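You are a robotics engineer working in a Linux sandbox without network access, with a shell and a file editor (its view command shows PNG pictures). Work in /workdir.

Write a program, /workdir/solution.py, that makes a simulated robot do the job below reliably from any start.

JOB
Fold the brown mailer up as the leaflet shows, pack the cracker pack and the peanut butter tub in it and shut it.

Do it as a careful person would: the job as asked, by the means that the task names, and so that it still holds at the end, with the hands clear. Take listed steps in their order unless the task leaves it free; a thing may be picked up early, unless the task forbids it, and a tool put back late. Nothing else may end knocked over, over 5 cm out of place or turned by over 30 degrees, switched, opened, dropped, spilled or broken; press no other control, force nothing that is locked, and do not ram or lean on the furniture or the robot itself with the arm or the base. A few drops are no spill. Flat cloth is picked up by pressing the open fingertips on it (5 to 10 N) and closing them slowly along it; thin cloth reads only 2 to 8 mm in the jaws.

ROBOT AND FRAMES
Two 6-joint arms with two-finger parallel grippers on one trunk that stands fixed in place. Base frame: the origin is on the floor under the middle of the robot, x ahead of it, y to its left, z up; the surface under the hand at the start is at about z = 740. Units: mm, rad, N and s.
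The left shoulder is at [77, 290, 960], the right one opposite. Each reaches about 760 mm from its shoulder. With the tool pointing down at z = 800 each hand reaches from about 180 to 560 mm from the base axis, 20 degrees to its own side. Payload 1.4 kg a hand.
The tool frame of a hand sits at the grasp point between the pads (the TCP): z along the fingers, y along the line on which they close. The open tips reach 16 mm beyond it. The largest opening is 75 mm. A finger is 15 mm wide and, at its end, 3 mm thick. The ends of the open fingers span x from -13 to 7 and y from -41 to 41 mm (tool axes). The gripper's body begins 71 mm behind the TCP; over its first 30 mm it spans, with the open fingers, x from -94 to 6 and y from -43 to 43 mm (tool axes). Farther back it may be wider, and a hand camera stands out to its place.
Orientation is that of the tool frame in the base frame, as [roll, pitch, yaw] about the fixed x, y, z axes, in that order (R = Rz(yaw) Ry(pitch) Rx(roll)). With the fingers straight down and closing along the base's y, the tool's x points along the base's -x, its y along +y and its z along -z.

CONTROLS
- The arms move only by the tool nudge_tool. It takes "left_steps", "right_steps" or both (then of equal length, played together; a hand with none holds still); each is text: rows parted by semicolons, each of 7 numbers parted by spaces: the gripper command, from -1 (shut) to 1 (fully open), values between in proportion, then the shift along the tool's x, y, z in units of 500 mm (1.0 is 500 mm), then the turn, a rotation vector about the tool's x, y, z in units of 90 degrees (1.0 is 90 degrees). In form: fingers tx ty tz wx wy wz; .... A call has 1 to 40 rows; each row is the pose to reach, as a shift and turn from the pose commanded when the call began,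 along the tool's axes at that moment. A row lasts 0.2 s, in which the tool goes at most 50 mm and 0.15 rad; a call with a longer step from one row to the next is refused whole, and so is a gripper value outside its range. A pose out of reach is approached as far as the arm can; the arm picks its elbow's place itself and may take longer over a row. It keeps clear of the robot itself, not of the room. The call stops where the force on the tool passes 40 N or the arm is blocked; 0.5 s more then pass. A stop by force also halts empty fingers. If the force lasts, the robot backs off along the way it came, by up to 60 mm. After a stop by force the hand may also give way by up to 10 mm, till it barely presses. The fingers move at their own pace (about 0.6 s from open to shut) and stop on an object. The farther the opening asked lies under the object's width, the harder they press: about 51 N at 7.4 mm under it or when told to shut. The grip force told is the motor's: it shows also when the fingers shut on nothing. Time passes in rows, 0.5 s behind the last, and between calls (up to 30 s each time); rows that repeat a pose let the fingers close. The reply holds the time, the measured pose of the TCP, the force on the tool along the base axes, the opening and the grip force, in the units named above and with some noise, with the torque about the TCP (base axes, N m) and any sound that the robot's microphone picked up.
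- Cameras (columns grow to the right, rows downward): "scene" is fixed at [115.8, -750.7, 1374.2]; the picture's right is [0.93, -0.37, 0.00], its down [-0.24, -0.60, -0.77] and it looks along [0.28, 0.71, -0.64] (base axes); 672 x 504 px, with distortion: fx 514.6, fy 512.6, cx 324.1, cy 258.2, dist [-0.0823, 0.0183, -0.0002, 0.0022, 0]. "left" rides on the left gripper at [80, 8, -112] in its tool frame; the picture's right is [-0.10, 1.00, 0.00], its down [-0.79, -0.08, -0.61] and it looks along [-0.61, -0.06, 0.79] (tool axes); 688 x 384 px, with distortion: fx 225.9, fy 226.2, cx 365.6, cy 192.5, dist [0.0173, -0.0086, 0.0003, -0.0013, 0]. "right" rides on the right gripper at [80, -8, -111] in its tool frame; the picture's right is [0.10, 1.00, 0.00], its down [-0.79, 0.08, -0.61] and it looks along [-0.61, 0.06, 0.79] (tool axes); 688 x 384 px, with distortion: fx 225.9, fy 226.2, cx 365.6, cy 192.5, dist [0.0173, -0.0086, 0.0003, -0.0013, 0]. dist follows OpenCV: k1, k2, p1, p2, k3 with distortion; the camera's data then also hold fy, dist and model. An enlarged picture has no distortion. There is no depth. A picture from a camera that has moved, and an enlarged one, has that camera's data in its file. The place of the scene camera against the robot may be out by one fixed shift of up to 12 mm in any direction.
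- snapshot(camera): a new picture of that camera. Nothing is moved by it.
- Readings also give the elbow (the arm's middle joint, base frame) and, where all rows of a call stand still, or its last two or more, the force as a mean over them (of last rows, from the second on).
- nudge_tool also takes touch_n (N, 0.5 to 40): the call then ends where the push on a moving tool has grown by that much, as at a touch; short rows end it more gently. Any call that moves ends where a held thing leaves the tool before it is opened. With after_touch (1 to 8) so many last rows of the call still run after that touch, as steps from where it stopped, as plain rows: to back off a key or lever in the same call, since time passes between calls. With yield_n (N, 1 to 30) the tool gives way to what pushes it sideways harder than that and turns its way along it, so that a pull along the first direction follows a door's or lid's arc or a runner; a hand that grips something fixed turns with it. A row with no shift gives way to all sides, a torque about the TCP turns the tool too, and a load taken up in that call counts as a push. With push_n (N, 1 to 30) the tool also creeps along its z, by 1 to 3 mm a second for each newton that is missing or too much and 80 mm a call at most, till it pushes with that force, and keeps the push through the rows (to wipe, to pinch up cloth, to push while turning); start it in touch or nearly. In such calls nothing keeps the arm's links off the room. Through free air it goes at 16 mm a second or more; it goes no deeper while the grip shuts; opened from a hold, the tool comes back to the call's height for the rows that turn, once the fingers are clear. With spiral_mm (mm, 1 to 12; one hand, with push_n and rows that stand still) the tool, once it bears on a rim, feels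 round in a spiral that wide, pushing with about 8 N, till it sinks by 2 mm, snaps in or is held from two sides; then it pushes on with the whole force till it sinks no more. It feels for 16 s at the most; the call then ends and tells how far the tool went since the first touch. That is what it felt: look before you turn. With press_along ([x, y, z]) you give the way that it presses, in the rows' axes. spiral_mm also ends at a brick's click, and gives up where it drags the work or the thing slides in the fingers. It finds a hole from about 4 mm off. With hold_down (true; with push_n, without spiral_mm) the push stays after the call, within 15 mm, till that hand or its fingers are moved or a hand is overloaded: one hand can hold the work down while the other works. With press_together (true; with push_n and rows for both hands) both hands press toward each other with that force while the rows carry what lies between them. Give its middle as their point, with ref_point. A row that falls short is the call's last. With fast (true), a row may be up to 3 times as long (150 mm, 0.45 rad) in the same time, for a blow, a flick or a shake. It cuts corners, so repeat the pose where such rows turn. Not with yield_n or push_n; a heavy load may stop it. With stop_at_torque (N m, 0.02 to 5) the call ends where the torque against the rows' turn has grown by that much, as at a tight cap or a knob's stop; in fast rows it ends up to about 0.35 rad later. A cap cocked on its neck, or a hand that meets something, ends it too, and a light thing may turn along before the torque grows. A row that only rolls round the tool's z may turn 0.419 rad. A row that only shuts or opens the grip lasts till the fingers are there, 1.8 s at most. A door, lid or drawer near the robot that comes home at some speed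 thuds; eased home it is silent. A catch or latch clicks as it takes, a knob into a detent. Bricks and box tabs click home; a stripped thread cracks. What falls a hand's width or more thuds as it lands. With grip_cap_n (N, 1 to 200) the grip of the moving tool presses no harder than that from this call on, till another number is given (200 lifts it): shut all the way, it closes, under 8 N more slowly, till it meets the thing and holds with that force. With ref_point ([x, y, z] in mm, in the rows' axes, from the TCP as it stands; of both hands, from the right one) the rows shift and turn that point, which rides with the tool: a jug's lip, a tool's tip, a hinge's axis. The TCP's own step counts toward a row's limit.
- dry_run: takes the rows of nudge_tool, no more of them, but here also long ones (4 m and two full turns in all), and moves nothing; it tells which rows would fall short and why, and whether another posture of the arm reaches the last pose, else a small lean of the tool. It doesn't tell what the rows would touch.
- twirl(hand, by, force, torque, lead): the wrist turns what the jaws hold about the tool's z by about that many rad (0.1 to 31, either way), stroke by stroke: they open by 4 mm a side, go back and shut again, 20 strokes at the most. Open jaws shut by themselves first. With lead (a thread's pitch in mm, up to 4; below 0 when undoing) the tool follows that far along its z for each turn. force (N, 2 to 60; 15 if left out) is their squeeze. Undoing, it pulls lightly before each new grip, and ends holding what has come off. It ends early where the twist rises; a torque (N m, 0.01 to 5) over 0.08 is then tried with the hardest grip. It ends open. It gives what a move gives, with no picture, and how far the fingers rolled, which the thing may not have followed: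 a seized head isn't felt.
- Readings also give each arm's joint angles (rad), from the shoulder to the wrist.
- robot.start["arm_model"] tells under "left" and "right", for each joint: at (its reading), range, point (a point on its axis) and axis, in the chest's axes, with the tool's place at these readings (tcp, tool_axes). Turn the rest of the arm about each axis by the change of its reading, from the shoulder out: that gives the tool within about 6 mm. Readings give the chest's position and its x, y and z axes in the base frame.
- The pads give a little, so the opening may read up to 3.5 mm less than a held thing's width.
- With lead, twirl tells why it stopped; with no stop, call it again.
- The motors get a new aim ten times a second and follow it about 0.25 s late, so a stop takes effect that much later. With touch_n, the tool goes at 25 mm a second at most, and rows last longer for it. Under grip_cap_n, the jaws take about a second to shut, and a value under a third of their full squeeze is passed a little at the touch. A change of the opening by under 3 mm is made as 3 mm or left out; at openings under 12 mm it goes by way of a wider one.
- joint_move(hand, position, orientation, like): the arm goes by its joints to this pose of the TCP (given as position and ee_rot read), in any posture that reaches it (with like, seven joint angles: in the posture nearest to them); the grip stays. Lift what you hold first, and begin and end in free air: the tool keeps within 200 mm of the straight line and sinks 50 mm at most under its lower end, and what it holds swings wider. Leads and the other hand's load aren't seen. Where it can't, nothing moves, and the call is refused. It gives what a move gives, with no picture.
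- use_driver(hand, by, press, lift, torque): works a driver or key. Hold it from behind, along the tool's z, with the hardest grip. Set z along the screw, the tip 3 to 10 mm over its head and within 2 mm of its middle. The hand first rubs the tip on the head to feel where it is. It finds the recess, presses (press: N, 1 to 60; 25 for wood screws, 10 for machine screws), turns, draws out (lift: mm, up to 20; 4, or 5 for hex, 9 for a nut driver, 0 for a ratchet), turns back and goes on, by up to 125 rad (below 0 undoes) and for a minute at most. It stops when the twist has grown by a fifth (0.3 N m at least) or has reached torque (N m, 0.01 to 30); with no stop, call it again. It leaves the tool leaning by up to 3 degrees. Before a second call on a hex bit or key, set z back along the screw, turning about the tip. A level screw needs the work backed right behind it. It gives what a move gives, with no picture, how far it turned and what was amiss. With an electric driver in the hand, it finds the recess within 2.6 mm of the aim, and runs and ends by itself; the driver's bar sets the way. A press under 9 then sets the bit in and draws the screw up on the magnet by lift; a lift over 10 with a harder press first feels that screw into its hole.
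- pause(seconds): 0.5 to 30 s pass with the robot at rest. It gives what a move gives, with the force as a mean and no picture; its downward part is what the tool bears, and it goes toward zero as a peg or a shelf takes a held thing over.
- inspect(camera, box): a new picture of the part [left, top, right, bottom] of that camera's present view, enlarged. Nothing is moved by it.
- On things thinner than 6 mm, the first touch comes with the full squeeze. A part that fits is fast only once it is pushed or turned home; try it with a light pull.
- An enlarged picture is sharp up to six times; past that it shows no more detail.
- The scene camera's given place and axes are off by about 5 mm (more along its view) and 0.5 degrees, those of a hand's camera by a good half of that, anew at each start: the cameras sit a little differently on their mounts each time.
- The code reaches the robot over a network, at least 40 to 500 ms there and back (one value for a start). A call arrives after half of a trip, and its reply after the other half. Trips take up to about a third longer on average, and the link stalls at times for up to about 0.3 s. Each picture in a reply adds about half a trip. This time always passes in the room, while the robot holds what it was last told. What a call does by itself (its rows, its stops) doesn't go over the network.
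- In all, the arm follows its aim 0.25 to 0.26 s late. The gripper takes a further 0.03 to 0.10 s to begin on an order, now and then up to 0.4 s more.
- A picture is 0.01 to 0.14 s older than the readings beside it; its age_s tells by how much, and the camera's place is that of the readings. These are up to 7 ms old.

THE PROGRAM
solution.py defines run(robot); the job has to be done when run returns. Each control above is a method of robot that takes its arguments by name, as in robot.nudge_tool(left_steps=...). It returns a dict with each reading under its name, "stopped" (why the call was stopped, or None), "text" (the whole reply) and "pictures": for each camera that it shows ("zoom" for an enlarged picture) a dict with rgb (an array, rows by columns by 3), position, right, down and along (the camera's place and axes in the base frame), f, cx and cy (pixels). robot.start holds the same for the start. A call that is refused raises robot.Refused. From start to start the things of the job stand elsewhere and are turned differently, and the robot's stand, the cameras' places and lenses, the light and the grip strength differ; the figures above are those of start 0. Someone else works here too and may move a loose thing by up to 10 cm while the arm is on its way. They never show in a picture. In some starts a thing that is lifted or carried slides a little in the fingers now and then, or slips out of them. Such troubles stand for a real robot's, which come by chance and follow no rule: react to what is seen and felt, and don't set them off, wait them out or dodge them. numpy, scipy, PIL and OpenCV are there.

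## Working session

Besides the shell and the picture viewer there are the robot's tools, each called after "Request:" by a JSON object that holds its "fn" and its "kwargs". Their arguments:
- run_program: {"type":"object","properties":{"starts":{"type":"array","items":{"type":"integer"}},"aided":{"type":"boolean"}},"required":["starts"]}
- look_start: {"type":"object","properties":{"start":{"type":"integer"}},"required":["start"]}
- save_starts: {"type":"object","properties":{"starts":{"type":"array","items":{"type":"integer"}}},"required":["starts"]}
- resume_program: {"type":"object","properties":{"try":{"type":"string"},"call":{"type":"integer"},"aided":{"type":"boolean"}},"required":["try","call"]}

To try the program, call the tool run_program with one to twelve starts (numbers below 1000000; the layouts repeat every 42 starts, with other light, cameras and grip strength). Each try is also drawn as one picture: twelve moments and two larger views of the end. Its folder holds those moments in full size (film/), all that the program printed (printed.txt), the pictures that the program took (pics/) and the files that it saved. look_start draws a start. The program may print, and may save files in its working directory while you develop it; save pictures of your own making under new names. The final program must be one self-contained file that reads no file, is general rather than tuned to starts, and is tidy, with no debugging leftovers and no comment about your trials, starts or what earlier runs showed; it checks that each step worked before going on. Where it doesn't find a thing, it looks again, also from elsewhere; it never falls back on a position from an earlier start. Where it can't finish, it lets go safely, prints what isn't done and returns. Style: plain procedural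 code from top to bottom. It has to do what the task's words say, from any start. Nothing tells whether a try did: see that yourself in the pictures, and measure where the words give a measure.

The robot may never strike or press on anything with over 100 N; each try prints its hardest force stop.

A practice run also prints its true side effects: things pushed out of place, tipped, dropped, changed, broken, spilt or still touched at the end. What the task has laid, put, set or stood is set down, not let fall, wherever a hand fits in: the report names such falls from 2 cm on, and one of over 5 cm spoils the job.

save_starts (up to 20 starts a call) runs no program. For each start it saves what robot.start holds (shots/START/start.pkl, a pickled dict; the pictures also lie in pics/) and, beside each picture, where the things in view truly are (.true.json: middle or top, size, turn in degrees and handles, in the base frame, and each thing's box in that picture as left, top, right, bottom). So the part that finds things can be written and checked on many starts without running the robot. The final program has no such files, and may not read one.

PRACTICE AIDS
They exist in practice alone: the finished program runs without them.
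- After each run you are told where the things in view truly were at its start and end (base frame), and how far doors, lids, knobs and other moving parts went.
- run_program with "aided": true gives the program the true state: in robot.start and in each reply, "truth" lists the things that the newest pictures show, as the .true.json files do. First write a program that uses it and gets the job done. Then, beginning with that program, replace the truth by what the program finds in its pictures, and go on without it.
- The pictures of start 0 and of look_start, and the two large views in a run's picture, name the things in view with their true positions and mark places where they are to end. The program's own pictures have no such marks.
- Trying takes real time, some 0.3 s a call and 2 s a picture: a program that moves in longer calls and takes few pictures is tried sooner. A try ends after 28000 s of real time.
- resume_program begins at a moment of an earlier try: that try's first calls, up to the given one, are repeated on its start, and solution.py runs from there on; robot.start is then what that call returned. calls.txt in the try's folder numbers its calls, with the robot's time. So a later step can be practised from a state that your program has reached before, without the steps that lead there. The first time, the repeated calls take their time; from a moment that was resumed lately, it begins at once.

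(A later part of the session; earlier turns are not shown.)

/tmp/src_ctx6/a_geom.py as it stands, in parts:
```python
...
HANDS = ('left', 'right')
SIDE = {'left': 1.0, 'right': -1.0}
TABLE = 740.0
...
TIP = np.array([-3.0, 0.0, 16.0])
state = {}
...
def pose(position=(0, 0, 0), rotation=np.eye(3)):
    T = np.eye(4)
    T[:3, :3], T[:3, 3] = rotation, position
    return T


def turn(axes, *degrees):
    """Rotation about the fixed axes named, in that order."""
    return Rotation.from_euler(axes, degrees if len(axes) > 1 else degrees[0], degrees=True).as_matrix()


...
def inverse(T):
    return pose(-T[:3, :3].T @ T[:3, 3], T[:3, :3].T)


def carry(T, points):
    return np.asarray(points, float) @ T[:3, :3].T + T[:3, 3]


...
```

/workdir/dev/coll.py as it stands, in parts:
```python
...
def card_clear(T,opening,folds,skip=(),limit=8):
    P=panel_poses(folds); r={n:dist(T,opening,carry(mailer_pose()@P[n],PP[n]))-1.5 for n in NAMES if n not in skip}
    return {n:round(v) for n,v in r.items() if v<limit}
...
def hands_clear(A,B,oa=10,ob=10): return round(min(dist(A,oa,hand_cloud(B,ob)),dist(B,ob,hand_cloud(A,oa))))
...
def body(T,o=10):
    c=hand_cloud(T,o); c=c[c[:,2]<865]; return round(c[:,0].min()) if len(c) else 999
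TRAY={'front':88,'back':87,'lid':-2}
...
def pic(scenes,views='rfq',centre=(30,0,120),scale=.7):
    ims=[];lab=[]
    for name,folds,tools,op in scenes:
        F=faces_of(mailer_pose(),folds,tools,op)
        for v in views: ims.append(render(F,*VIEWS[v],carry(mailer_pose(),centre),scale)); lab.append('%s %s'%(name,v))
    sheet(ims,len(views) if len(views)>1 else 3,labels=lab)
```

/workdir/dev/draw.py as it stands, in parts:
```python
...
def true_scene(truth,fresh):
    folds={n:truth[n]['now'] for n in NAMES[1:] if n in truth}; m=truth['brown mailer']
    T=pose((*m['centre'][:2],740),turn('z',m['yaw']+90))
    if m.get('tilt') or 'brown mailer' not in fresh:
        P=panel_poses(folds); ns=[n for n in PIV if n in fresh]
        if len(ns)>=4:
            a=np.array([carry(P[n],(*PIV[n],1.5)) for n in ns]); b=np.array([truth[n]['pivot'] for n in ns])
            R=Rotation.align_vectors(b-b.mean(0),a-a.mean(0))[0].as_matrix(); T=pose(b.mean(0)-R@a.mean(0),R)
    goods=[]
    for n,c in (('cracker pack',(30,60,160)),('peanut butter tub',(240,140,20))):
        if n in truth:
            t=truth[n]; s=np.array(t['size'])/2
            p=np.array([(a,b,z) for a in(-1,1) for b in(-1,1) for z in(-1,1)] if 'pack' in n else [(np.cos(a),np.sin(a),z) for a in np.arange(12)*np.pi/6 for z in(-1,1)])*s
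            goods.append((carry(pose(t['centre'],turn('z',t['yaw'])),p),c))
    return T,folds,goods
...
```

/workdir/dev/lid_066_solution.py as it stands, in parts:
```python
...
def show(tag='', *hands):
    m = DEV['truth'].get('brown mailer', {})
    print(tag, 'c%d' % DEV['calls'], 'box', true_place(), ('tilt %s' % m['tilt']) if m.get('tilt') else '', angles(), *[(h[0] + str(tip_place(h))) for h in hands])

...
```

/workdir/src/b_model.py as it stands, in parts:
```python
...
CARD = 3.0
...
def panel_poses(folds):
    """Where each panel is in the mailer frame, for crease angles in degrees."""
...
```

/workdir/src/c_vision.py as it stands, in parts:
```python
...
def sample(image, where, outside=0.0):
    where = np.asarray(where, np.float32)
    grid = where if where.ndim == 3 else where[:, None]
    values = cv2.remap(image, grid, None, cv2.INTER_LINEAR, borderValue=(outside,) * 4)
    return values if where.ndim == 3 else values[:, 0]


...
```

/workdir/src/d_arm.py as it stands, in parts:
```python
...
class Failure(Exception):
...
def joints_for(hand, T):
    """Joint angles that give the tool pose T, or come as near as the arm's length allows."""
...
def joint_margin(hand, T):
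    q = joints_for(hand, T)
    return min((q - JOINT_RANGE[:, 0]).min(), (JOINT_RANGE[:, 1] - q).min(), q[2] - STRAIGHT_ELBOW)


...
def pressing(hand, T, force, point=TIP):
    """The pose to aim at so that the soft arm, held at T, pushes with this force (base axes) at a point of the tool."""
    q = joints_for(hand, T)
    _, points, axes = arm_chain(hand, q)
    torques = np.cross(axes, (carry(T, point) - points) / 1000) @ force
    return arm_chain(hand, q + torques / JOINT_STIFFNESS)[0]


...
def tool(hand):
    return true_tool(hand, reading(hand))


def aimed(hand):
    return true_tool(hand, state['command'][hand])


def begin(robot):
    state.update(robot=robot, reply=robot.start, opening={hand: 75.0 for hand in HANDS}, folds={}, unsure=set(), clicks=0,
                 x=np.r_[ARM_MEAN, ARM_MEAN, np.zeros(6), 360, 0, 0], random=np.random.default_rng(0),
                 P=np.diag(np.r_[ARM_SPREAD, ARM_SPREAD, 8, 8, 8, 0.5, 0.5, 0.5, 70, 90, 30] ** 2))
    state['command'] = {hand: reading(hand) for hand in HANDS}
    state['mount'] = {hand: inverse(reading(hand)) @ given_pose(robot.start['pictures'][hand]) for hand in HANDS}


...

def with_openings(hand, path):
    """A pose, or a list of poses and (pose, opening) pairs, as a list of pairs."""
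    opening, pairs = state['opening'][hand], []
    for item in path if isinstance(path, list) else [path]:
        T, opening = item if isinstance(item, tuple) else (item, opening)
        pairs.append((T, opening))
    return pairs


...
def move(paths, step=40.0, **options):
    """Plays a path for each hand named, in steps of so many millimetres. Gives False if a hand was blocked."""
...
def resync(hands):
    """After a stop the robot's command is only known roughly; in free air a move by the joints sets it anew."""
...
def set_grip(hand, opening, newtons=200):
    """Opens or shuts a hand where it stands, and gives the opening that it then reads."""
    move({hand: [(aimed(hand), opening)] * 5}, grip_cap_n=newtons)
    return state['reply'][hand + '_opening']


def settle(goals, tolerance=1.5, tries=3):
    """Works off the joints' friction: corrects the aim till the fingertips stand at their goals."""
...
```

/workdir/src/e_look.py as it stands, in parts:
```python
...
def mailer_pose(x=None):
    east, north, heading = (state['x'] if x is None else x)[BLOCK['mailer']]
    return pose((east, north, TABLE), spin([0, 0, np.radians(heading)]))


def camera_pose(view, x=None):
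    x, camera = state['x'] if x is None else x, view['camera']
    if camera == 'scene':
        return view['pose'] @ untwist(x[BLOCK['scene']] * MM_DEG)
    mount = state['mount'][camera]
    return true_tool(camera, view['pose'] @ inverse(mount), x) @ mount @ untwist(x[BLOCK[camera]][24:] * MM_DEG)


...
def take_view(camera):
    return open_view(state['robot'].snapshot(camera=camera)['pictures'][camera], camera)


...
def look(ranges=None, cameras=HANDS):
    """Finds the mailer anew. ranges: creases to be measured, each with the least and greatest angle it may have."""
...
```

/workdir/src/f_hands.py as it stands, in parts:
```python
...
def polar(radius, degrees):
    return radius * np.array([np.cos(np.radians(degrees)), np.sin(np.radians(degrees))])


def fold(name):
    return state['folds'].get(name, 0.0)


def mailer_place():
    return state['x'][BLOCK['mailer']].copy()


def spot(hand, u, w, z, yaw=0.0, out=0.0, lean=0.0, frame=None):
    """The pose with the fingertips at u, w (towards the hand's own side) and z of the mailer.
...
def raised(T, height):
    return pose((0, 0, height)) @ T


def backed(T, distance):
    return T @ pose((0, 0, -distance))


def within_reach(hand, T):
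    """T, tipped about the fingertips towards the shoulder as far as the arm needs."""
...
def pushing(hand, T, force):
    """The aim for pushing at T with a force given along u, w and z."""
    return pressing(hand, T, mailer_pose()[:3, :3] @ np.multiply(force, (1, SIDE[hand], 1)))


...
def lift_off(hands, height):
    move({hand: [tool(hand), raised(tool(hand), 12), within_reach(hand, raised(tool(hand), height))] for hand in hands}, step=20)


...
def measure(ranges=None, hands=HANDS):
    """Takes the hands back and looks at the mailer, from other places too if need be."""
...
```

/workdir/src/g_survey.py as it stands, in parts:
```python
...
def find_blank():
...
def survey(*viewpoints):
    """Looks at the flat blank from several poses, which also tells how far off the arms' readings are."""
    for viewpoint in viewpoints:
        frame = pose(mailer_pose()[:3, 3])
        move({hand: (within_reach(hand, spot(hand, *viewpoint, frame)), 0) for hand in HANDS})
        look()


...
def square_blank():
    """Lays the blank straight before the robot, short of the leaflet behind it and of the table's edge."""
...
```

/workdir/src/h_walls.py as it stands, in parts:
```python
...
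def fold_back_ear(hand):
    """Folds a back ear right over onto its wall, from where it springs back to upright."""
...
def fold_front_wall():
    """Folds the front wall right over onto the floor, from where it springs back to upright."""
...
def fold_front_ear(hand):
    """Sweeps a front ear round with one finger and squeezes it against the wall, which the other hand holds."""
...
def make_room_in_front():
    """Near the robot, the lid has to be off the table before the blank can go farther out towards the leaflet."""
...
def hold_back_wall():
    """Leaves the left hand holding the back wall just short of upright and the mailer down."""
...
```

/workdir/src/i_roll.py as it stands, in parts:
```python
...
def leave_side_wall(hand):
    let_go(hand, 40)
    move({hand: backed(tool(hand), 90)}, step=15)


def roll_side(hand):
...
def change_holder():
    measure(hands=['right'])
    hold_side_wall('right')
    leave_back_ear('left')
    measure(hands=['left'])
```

```bash
cd /workdir; cat > src/j_goods.py <<'E'


# ---------------------------------------------------------------- the goods

PACK, TUB = 'cracker pack', 'peanut butter tub'
RING = np.array([polar(1, degrees) for degrees in range(0, 360, 15)])
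GOODS = {
    PACK: {'outline': np.array([(56, 28), (-56, 28), (-56, -28), (56, -28.0)]), 'width': 56, 'coloured': (0, 19),
           'hue': -1, 'hand': 'right', 'berth': 26},
    TUB: {'outline': 26 * RING, 'width': 52, 'coloured': (17, 24), 'hue': 1, 'hand': 'left', 'berth': 57}}


def footprint(name, place):
    return GOODS[name]['outline'] @ turn('z', place[2])[:2, :2].T + place[:2]


def on_level(view, where, height):
    """Where the rays through these pixels meet the level at this height."""
    T = camera_pose(view)
    rays = np.c_[where, np.ones(len(where))] @ np.linalg.inv(view['K']).T @ T[:3, :3].T
    return T[:2, 3] + rays[:, :2] * ((height - T[2, 3]) / np.minimum(rays[:, 2], -0.05))[:, None]


def fit_good(view, name, contour, base):
    """The place (x, y, turn) that explains an outline in the picture, and the misfit in millimetres."""
    low, high = base + np.array(GOODS[name]['coloured'])
    eye, points = camera_pose(view)[:3, 3], on_level(view, contour, high)
    near_hidden = sample(cv2.dilate(view['hidden'], np.ones((5, 5)), borderValue=1), contour, 1.0) > 0.5
    clear = ~near_hidden[(points @ RING.T).argmax(0)]
    extent = (points @ RING.T).max(0)[clear]

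    def misses(place):
        top = footprint(name, place)
        outline = np.vstack([top, eye[:2] + (top - eye[:2]) * (eye[2] - high) / (eye[2] - low)])
        return np.r_[(outline @ RING[clear].T).max(0) + place[3] - extent, 0.7 * place[3], 1e-3 * place[2]]

    if clear.sum() < 12:
        return None, np.inf
    fits = [least_squares(misses, (*points.mean(0), heading, 0), loss='soft_l1') for heading in (-60, 0, 60)]
    best = min(fits, key=lambda fit: fit.cost)
    return best.x[:3], np.sqrt(np.mean(best.fun ** 2))


def spot_good(view, name, near, radius, base):
    """The place of a good whose underside is at the height base, within radius of near; None if it doesn't show."""
    hue, found = GOODS[name]['hue'] * view['hue'], [(None, np.inf)]
    around = cv2.medianBlur(cv2.resize(np.uint8(np.clip(hue * 40 + 128, 0, 255)), None, fx=0.125, fy=0.125), 41)
    contrast = hue - (cv2.resize(around, hue.shape[::-1]) - 128.0) / 40
    for level in (0.45, 0.7, 1.0):
        mask = cv2.morphologyEx(np.uint8((contrast > level) & (view['hidden'] < 0.5)), cv2.MORPH_CLOSE, np.ones((3, 3)))
        for contour in cv2.findContours(mask, cv2.RETR_EXTERNAL, cv2.CHAIN_APPROX_NONE)[0]:
            contour = np.float32(contour[:, 0])
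            hull = cv2.convexHull(np.float32(on_level(view, contour, base + 20)))
            size = cv2.contourArea(hull) / cv2.contourArea(np.float32(GOODS[name]['outline']))
            if len(contour) > 25 and 0.5 < size < 2 and np.linalg.norm(hull[:, 0].mean(0) - near[:2]) < radius:
                found.append(fit_good(view, name, contour, base))
    place, misfit = min(found, key=lambda pair: pair[1])
    return place if misfit < 3.5 else None


def find_good(name):
    """Searches the table on the good's own side."""
    hand = GOODS[name]['hand']
    for x, y, z, lean in ((350, 350, 190, 20), (350, 480, 190, 20), (400, 290, 170, 30), (300, 310, 200, 0)):
        move({hand: (spot(hand, x, y, z, 0, 0, lean, ON_TABLE), 0)})
        place = spot_good(take_view(hand), name, (450, SIDE[hand] * 370), 330, TABLE)
        if place is not None:
            return place
    raise Failure('the %s was not found' % name)


def over_good(name, place, height):
    """The hand across a good at place, its fingertips at this height."""
    hand = GOODS[name]['hand']
    yaws = (-SIDE[hand] * place[2] + 75) % 180 + np.array([-75, 105]) if name == PACK else [90]
    poses = [spot(hand, 0, 0, 0, yaw, frame=pose((*place[:2], height))) for yaw in yaws if yaw < 145]
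    return within_reach(hand, max(poses, key=lambda T: joint_margin(hand, T)))


def holding(name):
    return abs(state['reply'][GOODS[name]['hand'] + '_opening'] - GOODS[name]['width']) < 6


def pick_up(name, place):
    """Takes a good from the table, looking at it from close by first, as it may have been moved."""
    hand = GOODS[name]['hand']
    for _ in range(8):
        move({hand: (over_good(name, place, TABLE + 70) @ pose((-20, 0, 0)), 75)})
        resync([hand])
        seen = spot_good(take_view(hand), name, place, 150, TABLE)
        steady = seen is not None and np.linalg.norm(seen[:2] - place[:2]) < 15
        place = find_good(name) if seen is None else seen
        if steady:
            grasp = over_good(name, place, TABLE + 4)
            move({hand: raised(grasp, 30)}, step=25)
            settle({hand: raised(grasp, 30)})
            move({hand: raised(aimed(hand), -30)}, step=8)
            set_grip(hand, 0, 12)
            move({hand: raised(grasp, 14)}, step=8)
            if holding(name):
                return
            set_grip(hand, 75)
            lift_off([hand], 60)
    raise Failure('the %s could not be picked up' % name)


def put_down(name, path):
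    """Lowers a held good along path, opens a little and lifts the hand away."""
    hand = GOODS[name]['hand']
    move({hand: path}, step=8)
    set_grip(hand, GOODS[name]['width'] + 11)
    move({hand: [raised(path[-1], 30), within_reach(hand, raised(path[-1], 100))]}, step=15)


def clear_away(name):
    """Sets a good farther out if it lies where the blank's side will be worked on. Gives its place."""
    hand = GOODS[name]['hand']
    place = find_good(name)
    for _ in range(3):
        if (SIDE[hand] * footprint(name, place)[:, 1]).min() > 320:
            return place
        pick_up(name, place)
        place = np.array([420, SIDE[hand] * (340 + GOODS[name]['outline'].max()), 90])
        move({hand: over_good(name, place, TABLE + 18)}, step=20)
        put_down(name, [over_good(name, place, TABLE + 3)])
        place = find_good(name)
    raise Failure('the %s could not be moved out of the way' % name)


def in_tray(name, w):
    hand = GOODS[name]['hand']
    return np.r_[carry(mailer_pose(), (0, SIDE[hand] * w, 0))[:2], mailer_place()[2] + 90]


def pack_good(name, place):
    """Lays a good on the tray's floor, so that the lid's wings and flap can go in beside it."""
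    hand, berth = GOODS[name]['hand'], GOODS[name]['berth']
    for _ in range(4):
        move({hand: spot(hand, -10, 300, 130, 60)})
        pick_up(name, place)
        move({hand: [spot(hand, 0, w, z, 90) for w, z in ((310, 18), (230, 18), (190, 95), (berth, 95))]}, step=25)
        if holding(name):
            look(cameras=[hand])
            tip = carry(tool(hand), TIP)
            seen = spot_good(take_view(hand), name, tip, 70, tip[2] - 4)
            offset = np.zeros(3) if seen is None else np.r_[tip[:2] - seen[:2], 0]
            entry, goal = (pose(offset) @ spot(hand, 0, w, CARD + 3, 90) for w in (berth + 7, berth))
            move({hand: raised(entry, 30)}, step=15)
            put_down(name, [raised(entry, 4), goal])
        else:
            set_grip(hand, 75)
        place = spot_good(take_view(hand), name, in_tray(name, 0), 110, TABLE + CARD)
        if place is not None:
            return
        move({hand: spot(hand, -10, 300, 130, 60)})
        place = find_good(name)
    raise Failure('the %s could not be packed' % name)
E
cat > src/k_lid.py <<'E'


# ---------------------------------------------------------------- the lid

WINGS = {hand: hand + ' wing' for hand in HANDS}


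def on_panel(hand, name, u, w, tipped, changes):
    """The hand astride a panel, its fingertips at u, w of the flat blank, reaching in over the far edge."""
    panel = mailer_pose() @ panel_poses({**state['folds'], **changes})[name]
    return spot(hand, 0, 0, 0, 90, tipped, frame=panel @ pose((u, SIDE[hand] * w, CARD / 2), turn('y', 90)))


def on_wing(hand, degrees):
    return on_panel(hand, WINGS[hand], 205, 128, 48, {WINGS[hand]: degrees})


def on_flap(flap, lid):
    return on_panel('right', 'flap', 292, 70, 60, {'flap': flap, 'lid': lid})


def lid_frame(degrees):
    """At the lid's hinge: z along the lid, x out of its back."""
    return mailer_pose() @ panel_poses({**state['folds'], 'lid': degrees})['lid'] @ pose((135.5, 0, CARD / 2), turn('y', 90))


def pinch(grasps):
    move({hand: (backed(T, 70), 45) for hand, T in grasps.items()})
    move(grasps, step=15)
    settle(grasps)
    move({hand: [(aimed(hand), 0)] * 5 for hand in grasps}, grip_cap_n=200)
    return all(state['reply'][hand + '_opening'] > 1.2 for hand in grasps)


def unpinch(hands, opening):
    move({hand: [tool(hand)] * 2 for hand in hands}, step=8)
    move({hand: [(aimed(hand), opening)] * 4 + [backed(aimed(hand), 65)] for hand in hands}, step=15)


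def bend_wings():
    """Turns both wings by their edges, so that a finger can get behind them."""
    if pinch({hand: on_wing(hand, fold(WINGS[hand])) for hand in HANDS}):
        move({hand: [on_wing(hand, a) for a in np.r_[np.linspace(fold(WINGS[hand]), 98, 8), [98] * 6, 80, 65, 48]]
              for hand in HANDS}, step=12)
    unpinch(HANDS, 30)


def wing_jaws(hand, degrees, behind=1.5, inward=0.0):
    """From the side: one finger on the back of a wing at this angle, the other so far behind the lid."""
    frame = lid_frame(fold('lid'))
    w, depth = polar(36, degrees) + (97, 0) + polar(4, degrees - 90)
    return pushing(hand, spot(hand, (behind - depth) / 2, w, 72, 90, 68, frame=frame), (0, -inward, 0)), behind + depth


def squeeze_wings(attempt):
    """Squeezes both wings flat onto the lid for a moment, from where they spring back to square."""
    starts = {hand: min(fold(WINGS[hand]), 90) - 22 for hand in HANDS}
    jaws = {hand: wing_jaws(hand, starts[hand], 12) for hand in HANDS}
    move({hand: [(backed(T, 70), opening), backed(T, 40)] for hand, (T, opening) in jaws.items()})
    move(jaws, step=15)
    settle({hand: T for hand, (T, _) in jaws.items()})
    move({hand: [wing_jaws(hand, start + share * (118 - start), behind, 2 * share)
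                 for share, behind in ((0.33, 12), (0.66, 12), (0.85, 10), (1, 2))]
          + [wing_jaws(hand, degrees) for degrees in (135, 150, 165)] for hand, start in starts.items()}, step=6)
    move({hand: [(aimed(hand), 0 if fold(WINGS[hand]) < 87 else 20)] * (3 + 3 * attempt)
          + [wing_jaws(hand, degrees, 2) for degrees in (160, 150, 140, 120, 100, 70)]
          + [backed(wing_jaws(hand, 70, 2)[0], 60)] for hand in HANDS}, step=10)


def fold_wings():
    for attempt in range(4):
        if min(fold(name) for name in WINGS.values()) < 32:
            bend_wings()
            measure({name: (0, 75) for name in WINGS.values()})
        if min(fold(name) for name in WINGS.values()) >= 32:
            squeeze_wings(attempt)
            measure({name: (30, 111) for name in WINGS.values()})
        if min(fold(name) for name in WINGS.values()) >= 87:
            return
    raise Failure("the lid's wings do not stay folded")


def on_lid(degrees, newtons=0.0):
    """The left hand's fingertips on the back of the lid."""
    place = carry(inverse(mailer_pose()) @ lid_frame(degrees), (1.5, 60, 85))
    return pushing('left', spot('left', *place, 20, 25, 10), (0, 0, -newtons))


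def lower_lid():
    """Bends the flap and draws the lid more than half way down by it; the left hand then keeps it there."""
    lid = fold('lid')
    if not pinch({'right': on_flap(fold('flap'), lid)}):
        unpinch(['right'], 30)
        return False
    path = [(flap, lid, 0) for flap in np.linspace(fold('flap'), 86 - lid, 6)]
    path += path[-1:] * 8 + [(86 - degrees, degrees, 2.2) for degrees in np.linspace(lid, 52, 7)[1:]]
    hinge = inverse(on_flap(0, 0)) @ lid_frame(0) @ pose((0, 0, 128.5))
    move({'right': [pressing('right', on_flap(flap, degrees),
                             lid_frame(degrees)[:3, :3] @ (-closing, 0, -np.interp(degrees, (10, 50), (7, 3))), hinge[:3, 3] * (1, 1, 1))
                    for flap, degrees, closing in path]}, step=8)
    move({'left': raised(on_lid(52), 50)})
    move({'left': [on_lid(52), on_lid(53, 3)]}, step=6)
    unpinch(['right'], 24)
    state['folds'] = {**state['folds'], 'lid': 53.0, 'flap': 45.0}
    return True


def corner_jaws(lid, flap, newtons=0.0):
    """The right hand astride the crease between the lid and its flap."""
    frame = lid_frame(lid) @ pose((0, 0, 128.5), turn('y', 90 - flap / 2))
    half, depth = polar(39, flap / 2) + polar(1.5, flap / 2 - 90)
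    return pressing('right', spot('right', 0, 20, -depth, 90, 35, frame=frame), -newtons * frame[:3, 2]), min(75, 2 * half)


def tuck_flap():
    """Squeezes the flap well in and lowers the lid till the flap is behind the front wall, then presses it home."""
    lid, flap = fold('lid'), fold('flap')
    move({'right': (backed(corner_jaws(lid, flap)[0], 50), 75)})
    move({'right': corner_jaws(lid, flap)[0]}, step=10)
    move({'right': [corner_jaws(lid, degrees, 1.5) for degrees in (flap, 70, 85, 100, 120)]}, step=5)
    move({'right': [corner_jaws(degrees, 120, 1) for degrees in (58, 62, 66, 70)],
          'left': [on_lid(degrees, 1) for degrees in (56, 60, 64, 68)]}, step=6)
    move({'left': on_lid(72, 2.5)}, step=6)
    start = tool('right')
    move({'right': [start, (raised(start, 8), 60), (raised(start, 20), 75), raised(start, 80)]}, step=6)
    move({'left': [on_lid(degrees, 5) for degrees in (78, 84, 90)] + [on_lid(90, 10)] * 10}, step=5)
    lift_off(['left'], 80)


def shut_lid():
    for _ in range(3):
        if lower_lid():
            measure({'lid': (35, 65), 'flap': (24, 66)}, ['right'])
            tuck_flap()
        measure({'lid': (-9, 96), 'flap': (0, 111)})
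        if fold('lid') > 86:
            return
    raise Failure('the lid does not stay shut')
E
cat > src/z_run.py <<'E'


# ---------------------------------------------------------------- the job

def withdraw():
    """Lets go of whatever is held and takes both hands clear."""
    move({hand: [tool(hand)] * 2 for hand in HANDS}, step=8)
    move({hand: [(aimed(hand), max(36, state['opening'][hand]))] * 4 + [backed(aimed(hand), 60)] for hand in HANDS}, step=15)
    move({hand: spot(hand, 300, 330, 190, 30, frame=ON_TABLE) for hand in HANDS})


def run(robot):
    begin(robot)
    try:
        find_blank()
        survey((20, 130, 110, 80, 15, 0))
        places = {name: clear_away(name) for name in GOODS}
        square_blank()
        for hand in HANDS:
            fold_back_ear(hand)
        make_room_in_front()
        fold_front_wall()
        for hand in HANDS:
            fold_front_ear(hand)
        hold_back_wall()
        roll_side('right')
        change_holder()
        roll_side('left')
        leave_side_wall('right')
        measure()
        for name, place in places.items():
            pack_good(name, place)
        measure()
        fold_wings()
        shut_lid()
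        print('The mailer is folded, packed and shut.')
    except (Failure, robot.Refused) as reason:
        print('Not done:', reason)
    withdraw()
E
cat > /tmp/r.py <<'E'
import sys; sys.path.insert(0,'/workdir/dev')
from coll import *
m=lambda h,T: '%5.2f'%joint_margin(h,T)
for X,Y,A in ((365,0,0),(385,0,0),(400,0,0),(385,15,5),(385,-15,-5),(385,15,-5)):
    state['x'][66:]=X,Y,A; state['folds']=dict(TRAY,**{'left wing':91,'right wing':91})
    print(X,Y,A,'flap',*[m('right',on_flap(f,l)) for f,l in ((0,-2),(40,-2),(88,-2),(66,20),(46,40),(34,52))],m('right',backed(on_flap(0,-2),70)),m('right',backed(on_flap(34,52),65)),
      '| lid',*[m('left',on_lid(l)) for l in (52,70,90)],m('left',raised(on_lid(52),50)),'| corner',*[m('right',corner_jaws(l,f)[0]) for l,f in ((48,42),(53,45),(53,120),(70,120))],m('right',backed(corner_jaws(53,45)[0],50)))
    print('     wing',*[m('right',on_wing('right',a)) for a in (0,50,98)],m('right',backed(on_wing('right',0),70)),'jaws',*[m('right',wing_jaws('right',a)[0]) for a in (20,90,165)],m('right',backed(wing_jaws('right',20)[0],70)),
      'clear',hands_clear(on_flap(34,52),on_lid(52)),[hands_clear(corner_jaws(l,f)[0],on_lid(l),corner_jaws(l,f)[1],0) for l,f in ((53,45),(53,80),(53,120),(70,120))],hands_clear(backed(corner_jaws(53,45)[0],50),on_lid(53),75,0),hands_clear(on_wing('left',98),on_wing('right',98)))
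state['x'][66:]=385,0,0
F=lambda l,f: dict(state['folds'],lid=l,flap=f)
for f,l in ((0,-2),(88,-2),(34,52)): print(card_clear(on_flap(f,l),24,F(l,f),limit=15),body(on_flap(f,l)))
print(card_clear(on_lid(52),0,F(52,34),limit=25))
pic([('a',F(52,34),{'right':on_flap(34,52),'left':on_lid(52)},{'right':3,'left':0}),('b',F(53,45),{'right':corner_jaws(53,45)[0],'left':on_lid(53)},{'right':74,'left':0})],'rft',scale=.6)
E
python3 /tmp/r.py
```

```text
365 0 0 flap  0.51  0.70  0.06 -0.11 -0.48 -0.82  0.21 -1.87 | lid  0.99  1.05  0.97  0.80 | corner  0.46  0.65  0.79  0.49  0.44
     wing  0.63  0.80  0.99  0.29 jaws  0.35  0.36  0.38  0.16 clear 100 [20, 28, 41, 47] 51 59
385 0 0 flap  0.51  0.69  0.10 -0.05 -0.37 -0.66  0.15 -1.36 | lid  0.95  1.06  1.06  0.77 | corner  0.39  0.60  0.86  0.54  0.39
     wing  0.57  0.88  1.01  0.24 jaws  0.35  0.36  0.38  0.12 clear 100 [20, 28, 41, 47] 51 59
400 0 0 flap  0.51  0.68  0.14 -0.01 -0.30 -0.56  0.10 -1.06 | lid  0.93  1.03  1.12  0.74 | corner  0.34  0.55  0.91  0.58  0.34
     wing  0.53  0.94  1.02  0.20 jaws  0.35  0.35  0.38  0.08 clear 100 [20, 28, 41, 47] 51 59
385 15 5 flap  0.42  0.64  0.16  0.01 -0.27 -0.53 -0.02 -0.92 | lid  1.00  1.05  0.97  0.81 | corner  0.28  0.50  0.91  0.58  0.29
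     wing  0.45  0.97  1.05  0.12 jaws  0.35  0.35  0.37 -0.04 clear 100 [20, 28, 41, 47] 51 59
385 -15 -5 flap  0.52  0.74  0.05 -0.11 -0.47 -0.79  0.29 -1.88 | lid  0.90  1.01  1.13  0.72 | corner  0.49  0.68  0.80  0.51  0.47
     wing  0.68  0.79  0.97  0.35 jaws  0.35  0.37  0.40  0.23 clear 100 [20, 28, 41, 47] 51 59
385 15 -5 flap  0.55  0.81  0.07 -0.07 -0.37 -0.62  0.43 -1.47 | lid  0.90  1.01  1.09  0.71 | corner  0.52  0.71  0.88  0.60  0.51
     wing  0.71  0.83  0.94  0.44 jaws  0.36  0.39  0.44  0.35 clear 100 [20, 28, 41, 47] 51 59
{'flap': 10} 999
{'flap': 10, 'right wing': 2} 999
{'flap': 10} 225
{'lid': -3, 'flap': 13, 'left wing': 12}
```

View /tmp/a.png

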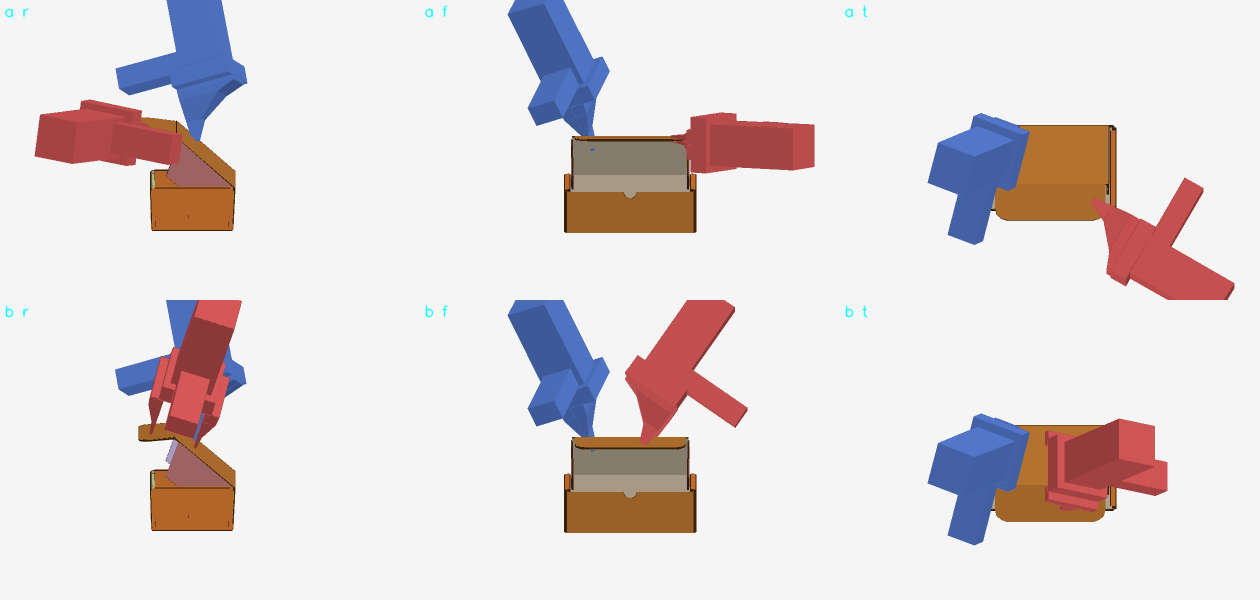

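```bash
cd /workdir; cat > /tmp/r.py <<'E'
import sys; sys.path.insert(0,'/workdir/dev')
from coll import *
m=lambda h,T: '%5.2f'%joint_margin(h,T)
state['folds']=dict(TRAY,**{'left wing':91,'right wing':91})
S=((0,-2),(44,-2),(86,-2),(60,20),(40,40),(30,50),(20,52),(10,52))
print(S)
for X in (375,395):
  state['x'][66:]=X,0,0
  for t,u,w in ((10,292,40),(20,292,40),(30,292,50),(40,292,60),(50,292,70),(60,292,70),(70,292,70),(85,292,70)):
    P=[on_panel('right','flap',u,w,t,{'flap':f,'lid':l}) for f,l in S]
    print(X,t,*[m('right',T) for T in P],'| back',m('right',backed(P[-3],45)),m('right',backed(P[0],60)),np.round(joints_for('right',P[-3]),2).tolist(),body(P[-3]))
E
python3 /tmp/r.py
```

```text
((0, -2), (44, -2), (86, -2), (60, 20), (40, 40), (30, 50), (20, 52), (10, 52))
375 10 -0.21  1.04  0.49  0.54  0.47  0.45  0.52  0.64 | back  0.36 -0.31 [1.27, 0.35, 2.61, -0.92, 2.62, -1.12] 999
375 20 -0.15  1.04  0.38  0.41  0.33  0.30  0.36  0.47 | back  0.21 -0.26 [1.23, 0.32, 2.75, -1.18, 2.42, -1.24] 999
375 30  0.11  0.97  0.28  0.28  0.18  0.12  0.19  0.30 | back  0.02 -0.23 [1.14, 0.32, 2.91, -1.42, 2.16, -1.32] 999
375 40  0.29  0.89  0.21  0.19  0.07 -0.10  0.06  0.16 | back -0.17  0.00 [0.99, 0.36, 3.03, -1.63, 1.84, -1.37] 999
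375 50  0.44  0.82  0.16  0.14 -0.06 -0.30 -0.02  0.07 | back -0.65  0.14 [0.78, 0.45, 3.1, -1.83, 1.46, -1.41] 999
375 60  0.51  0.71  0.15  0.16 -0.13 -0.39 -0.02  0.05 | back -0.68  0.25 [0.58, 0.53, 3.09, -1.92, 1.1, -1.43] 999
375 70  0.34  0.49  0.15  0.13 -0.16 -0.39 -0.11  0.07 | back -0.49  0.31 [0.41, 0.58, 3.03, -1.93, 0.76, -1.44] 291
375 85  0.11  0.18  0.16  0.07 -0.19 -0.36 -0.25 -0.05 | back -0.25  0.06 [0.24, 0.64, 2.89, -1.9, 0.33, -1.4] 291
395 10 -0.20  1.03  0.50  0.58  0.50  0.47  0.53  0.65 | back  0.41 -0.30 [1.21, 0.37, 2.59, -0.97, 2.56, -1.18] 999
395 20 -0.14  1.01  0.40  0.46  0.36  0.33  0.38  0.49 | back  0.23 -0.25 [1.16, 0.35, 2.72, -1.2, 2.35, -1.28] 999
395 30 -0.06  0.94  0.30  0.33  0.22  0.13  0.22  0.33 | back  0.04 -0.22 [1.06, 0.34, 2.87, -1.41, 2.08, -1.34] 999
395 40  0.21  0.88  0.24  0.24  0.11 -0.06  0.11  0.21 | back -0.13 -0.15 [0.9, 0.36, 2.98, -1.6, 1.76, -1.39] 999
395 50  0.37  0.83  0.20  0.21 -0.01 -0.21  0.04  0.13 | back -0.41  0.06 [0.7, 0.43, 3.04, -1.75, 1.39, -1.42] 999
395 60  0.51  0.70  0.19  0.20 -0.06 -0.28  0.04  0.12 | back -0.43  0.18 [0.52, 0.49, 3.02, -1.81, 1.04, -1.44] 999
395 70  0.34  0.48  0.20  0.17 -0.09 -0.28 -0.03  0.15 | back -0.33  0.27 [0.37, 0.54, 2.96, -1.82, 0.72, -1.45] 311
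395 85  0.11  0.17  0.21  0.12 -0.11 -0.27 -0.16  0.02 | back -0.15  0.06 [0.22, 0.63, 2.81, -1.8, 0.31, -1.41] 311
```

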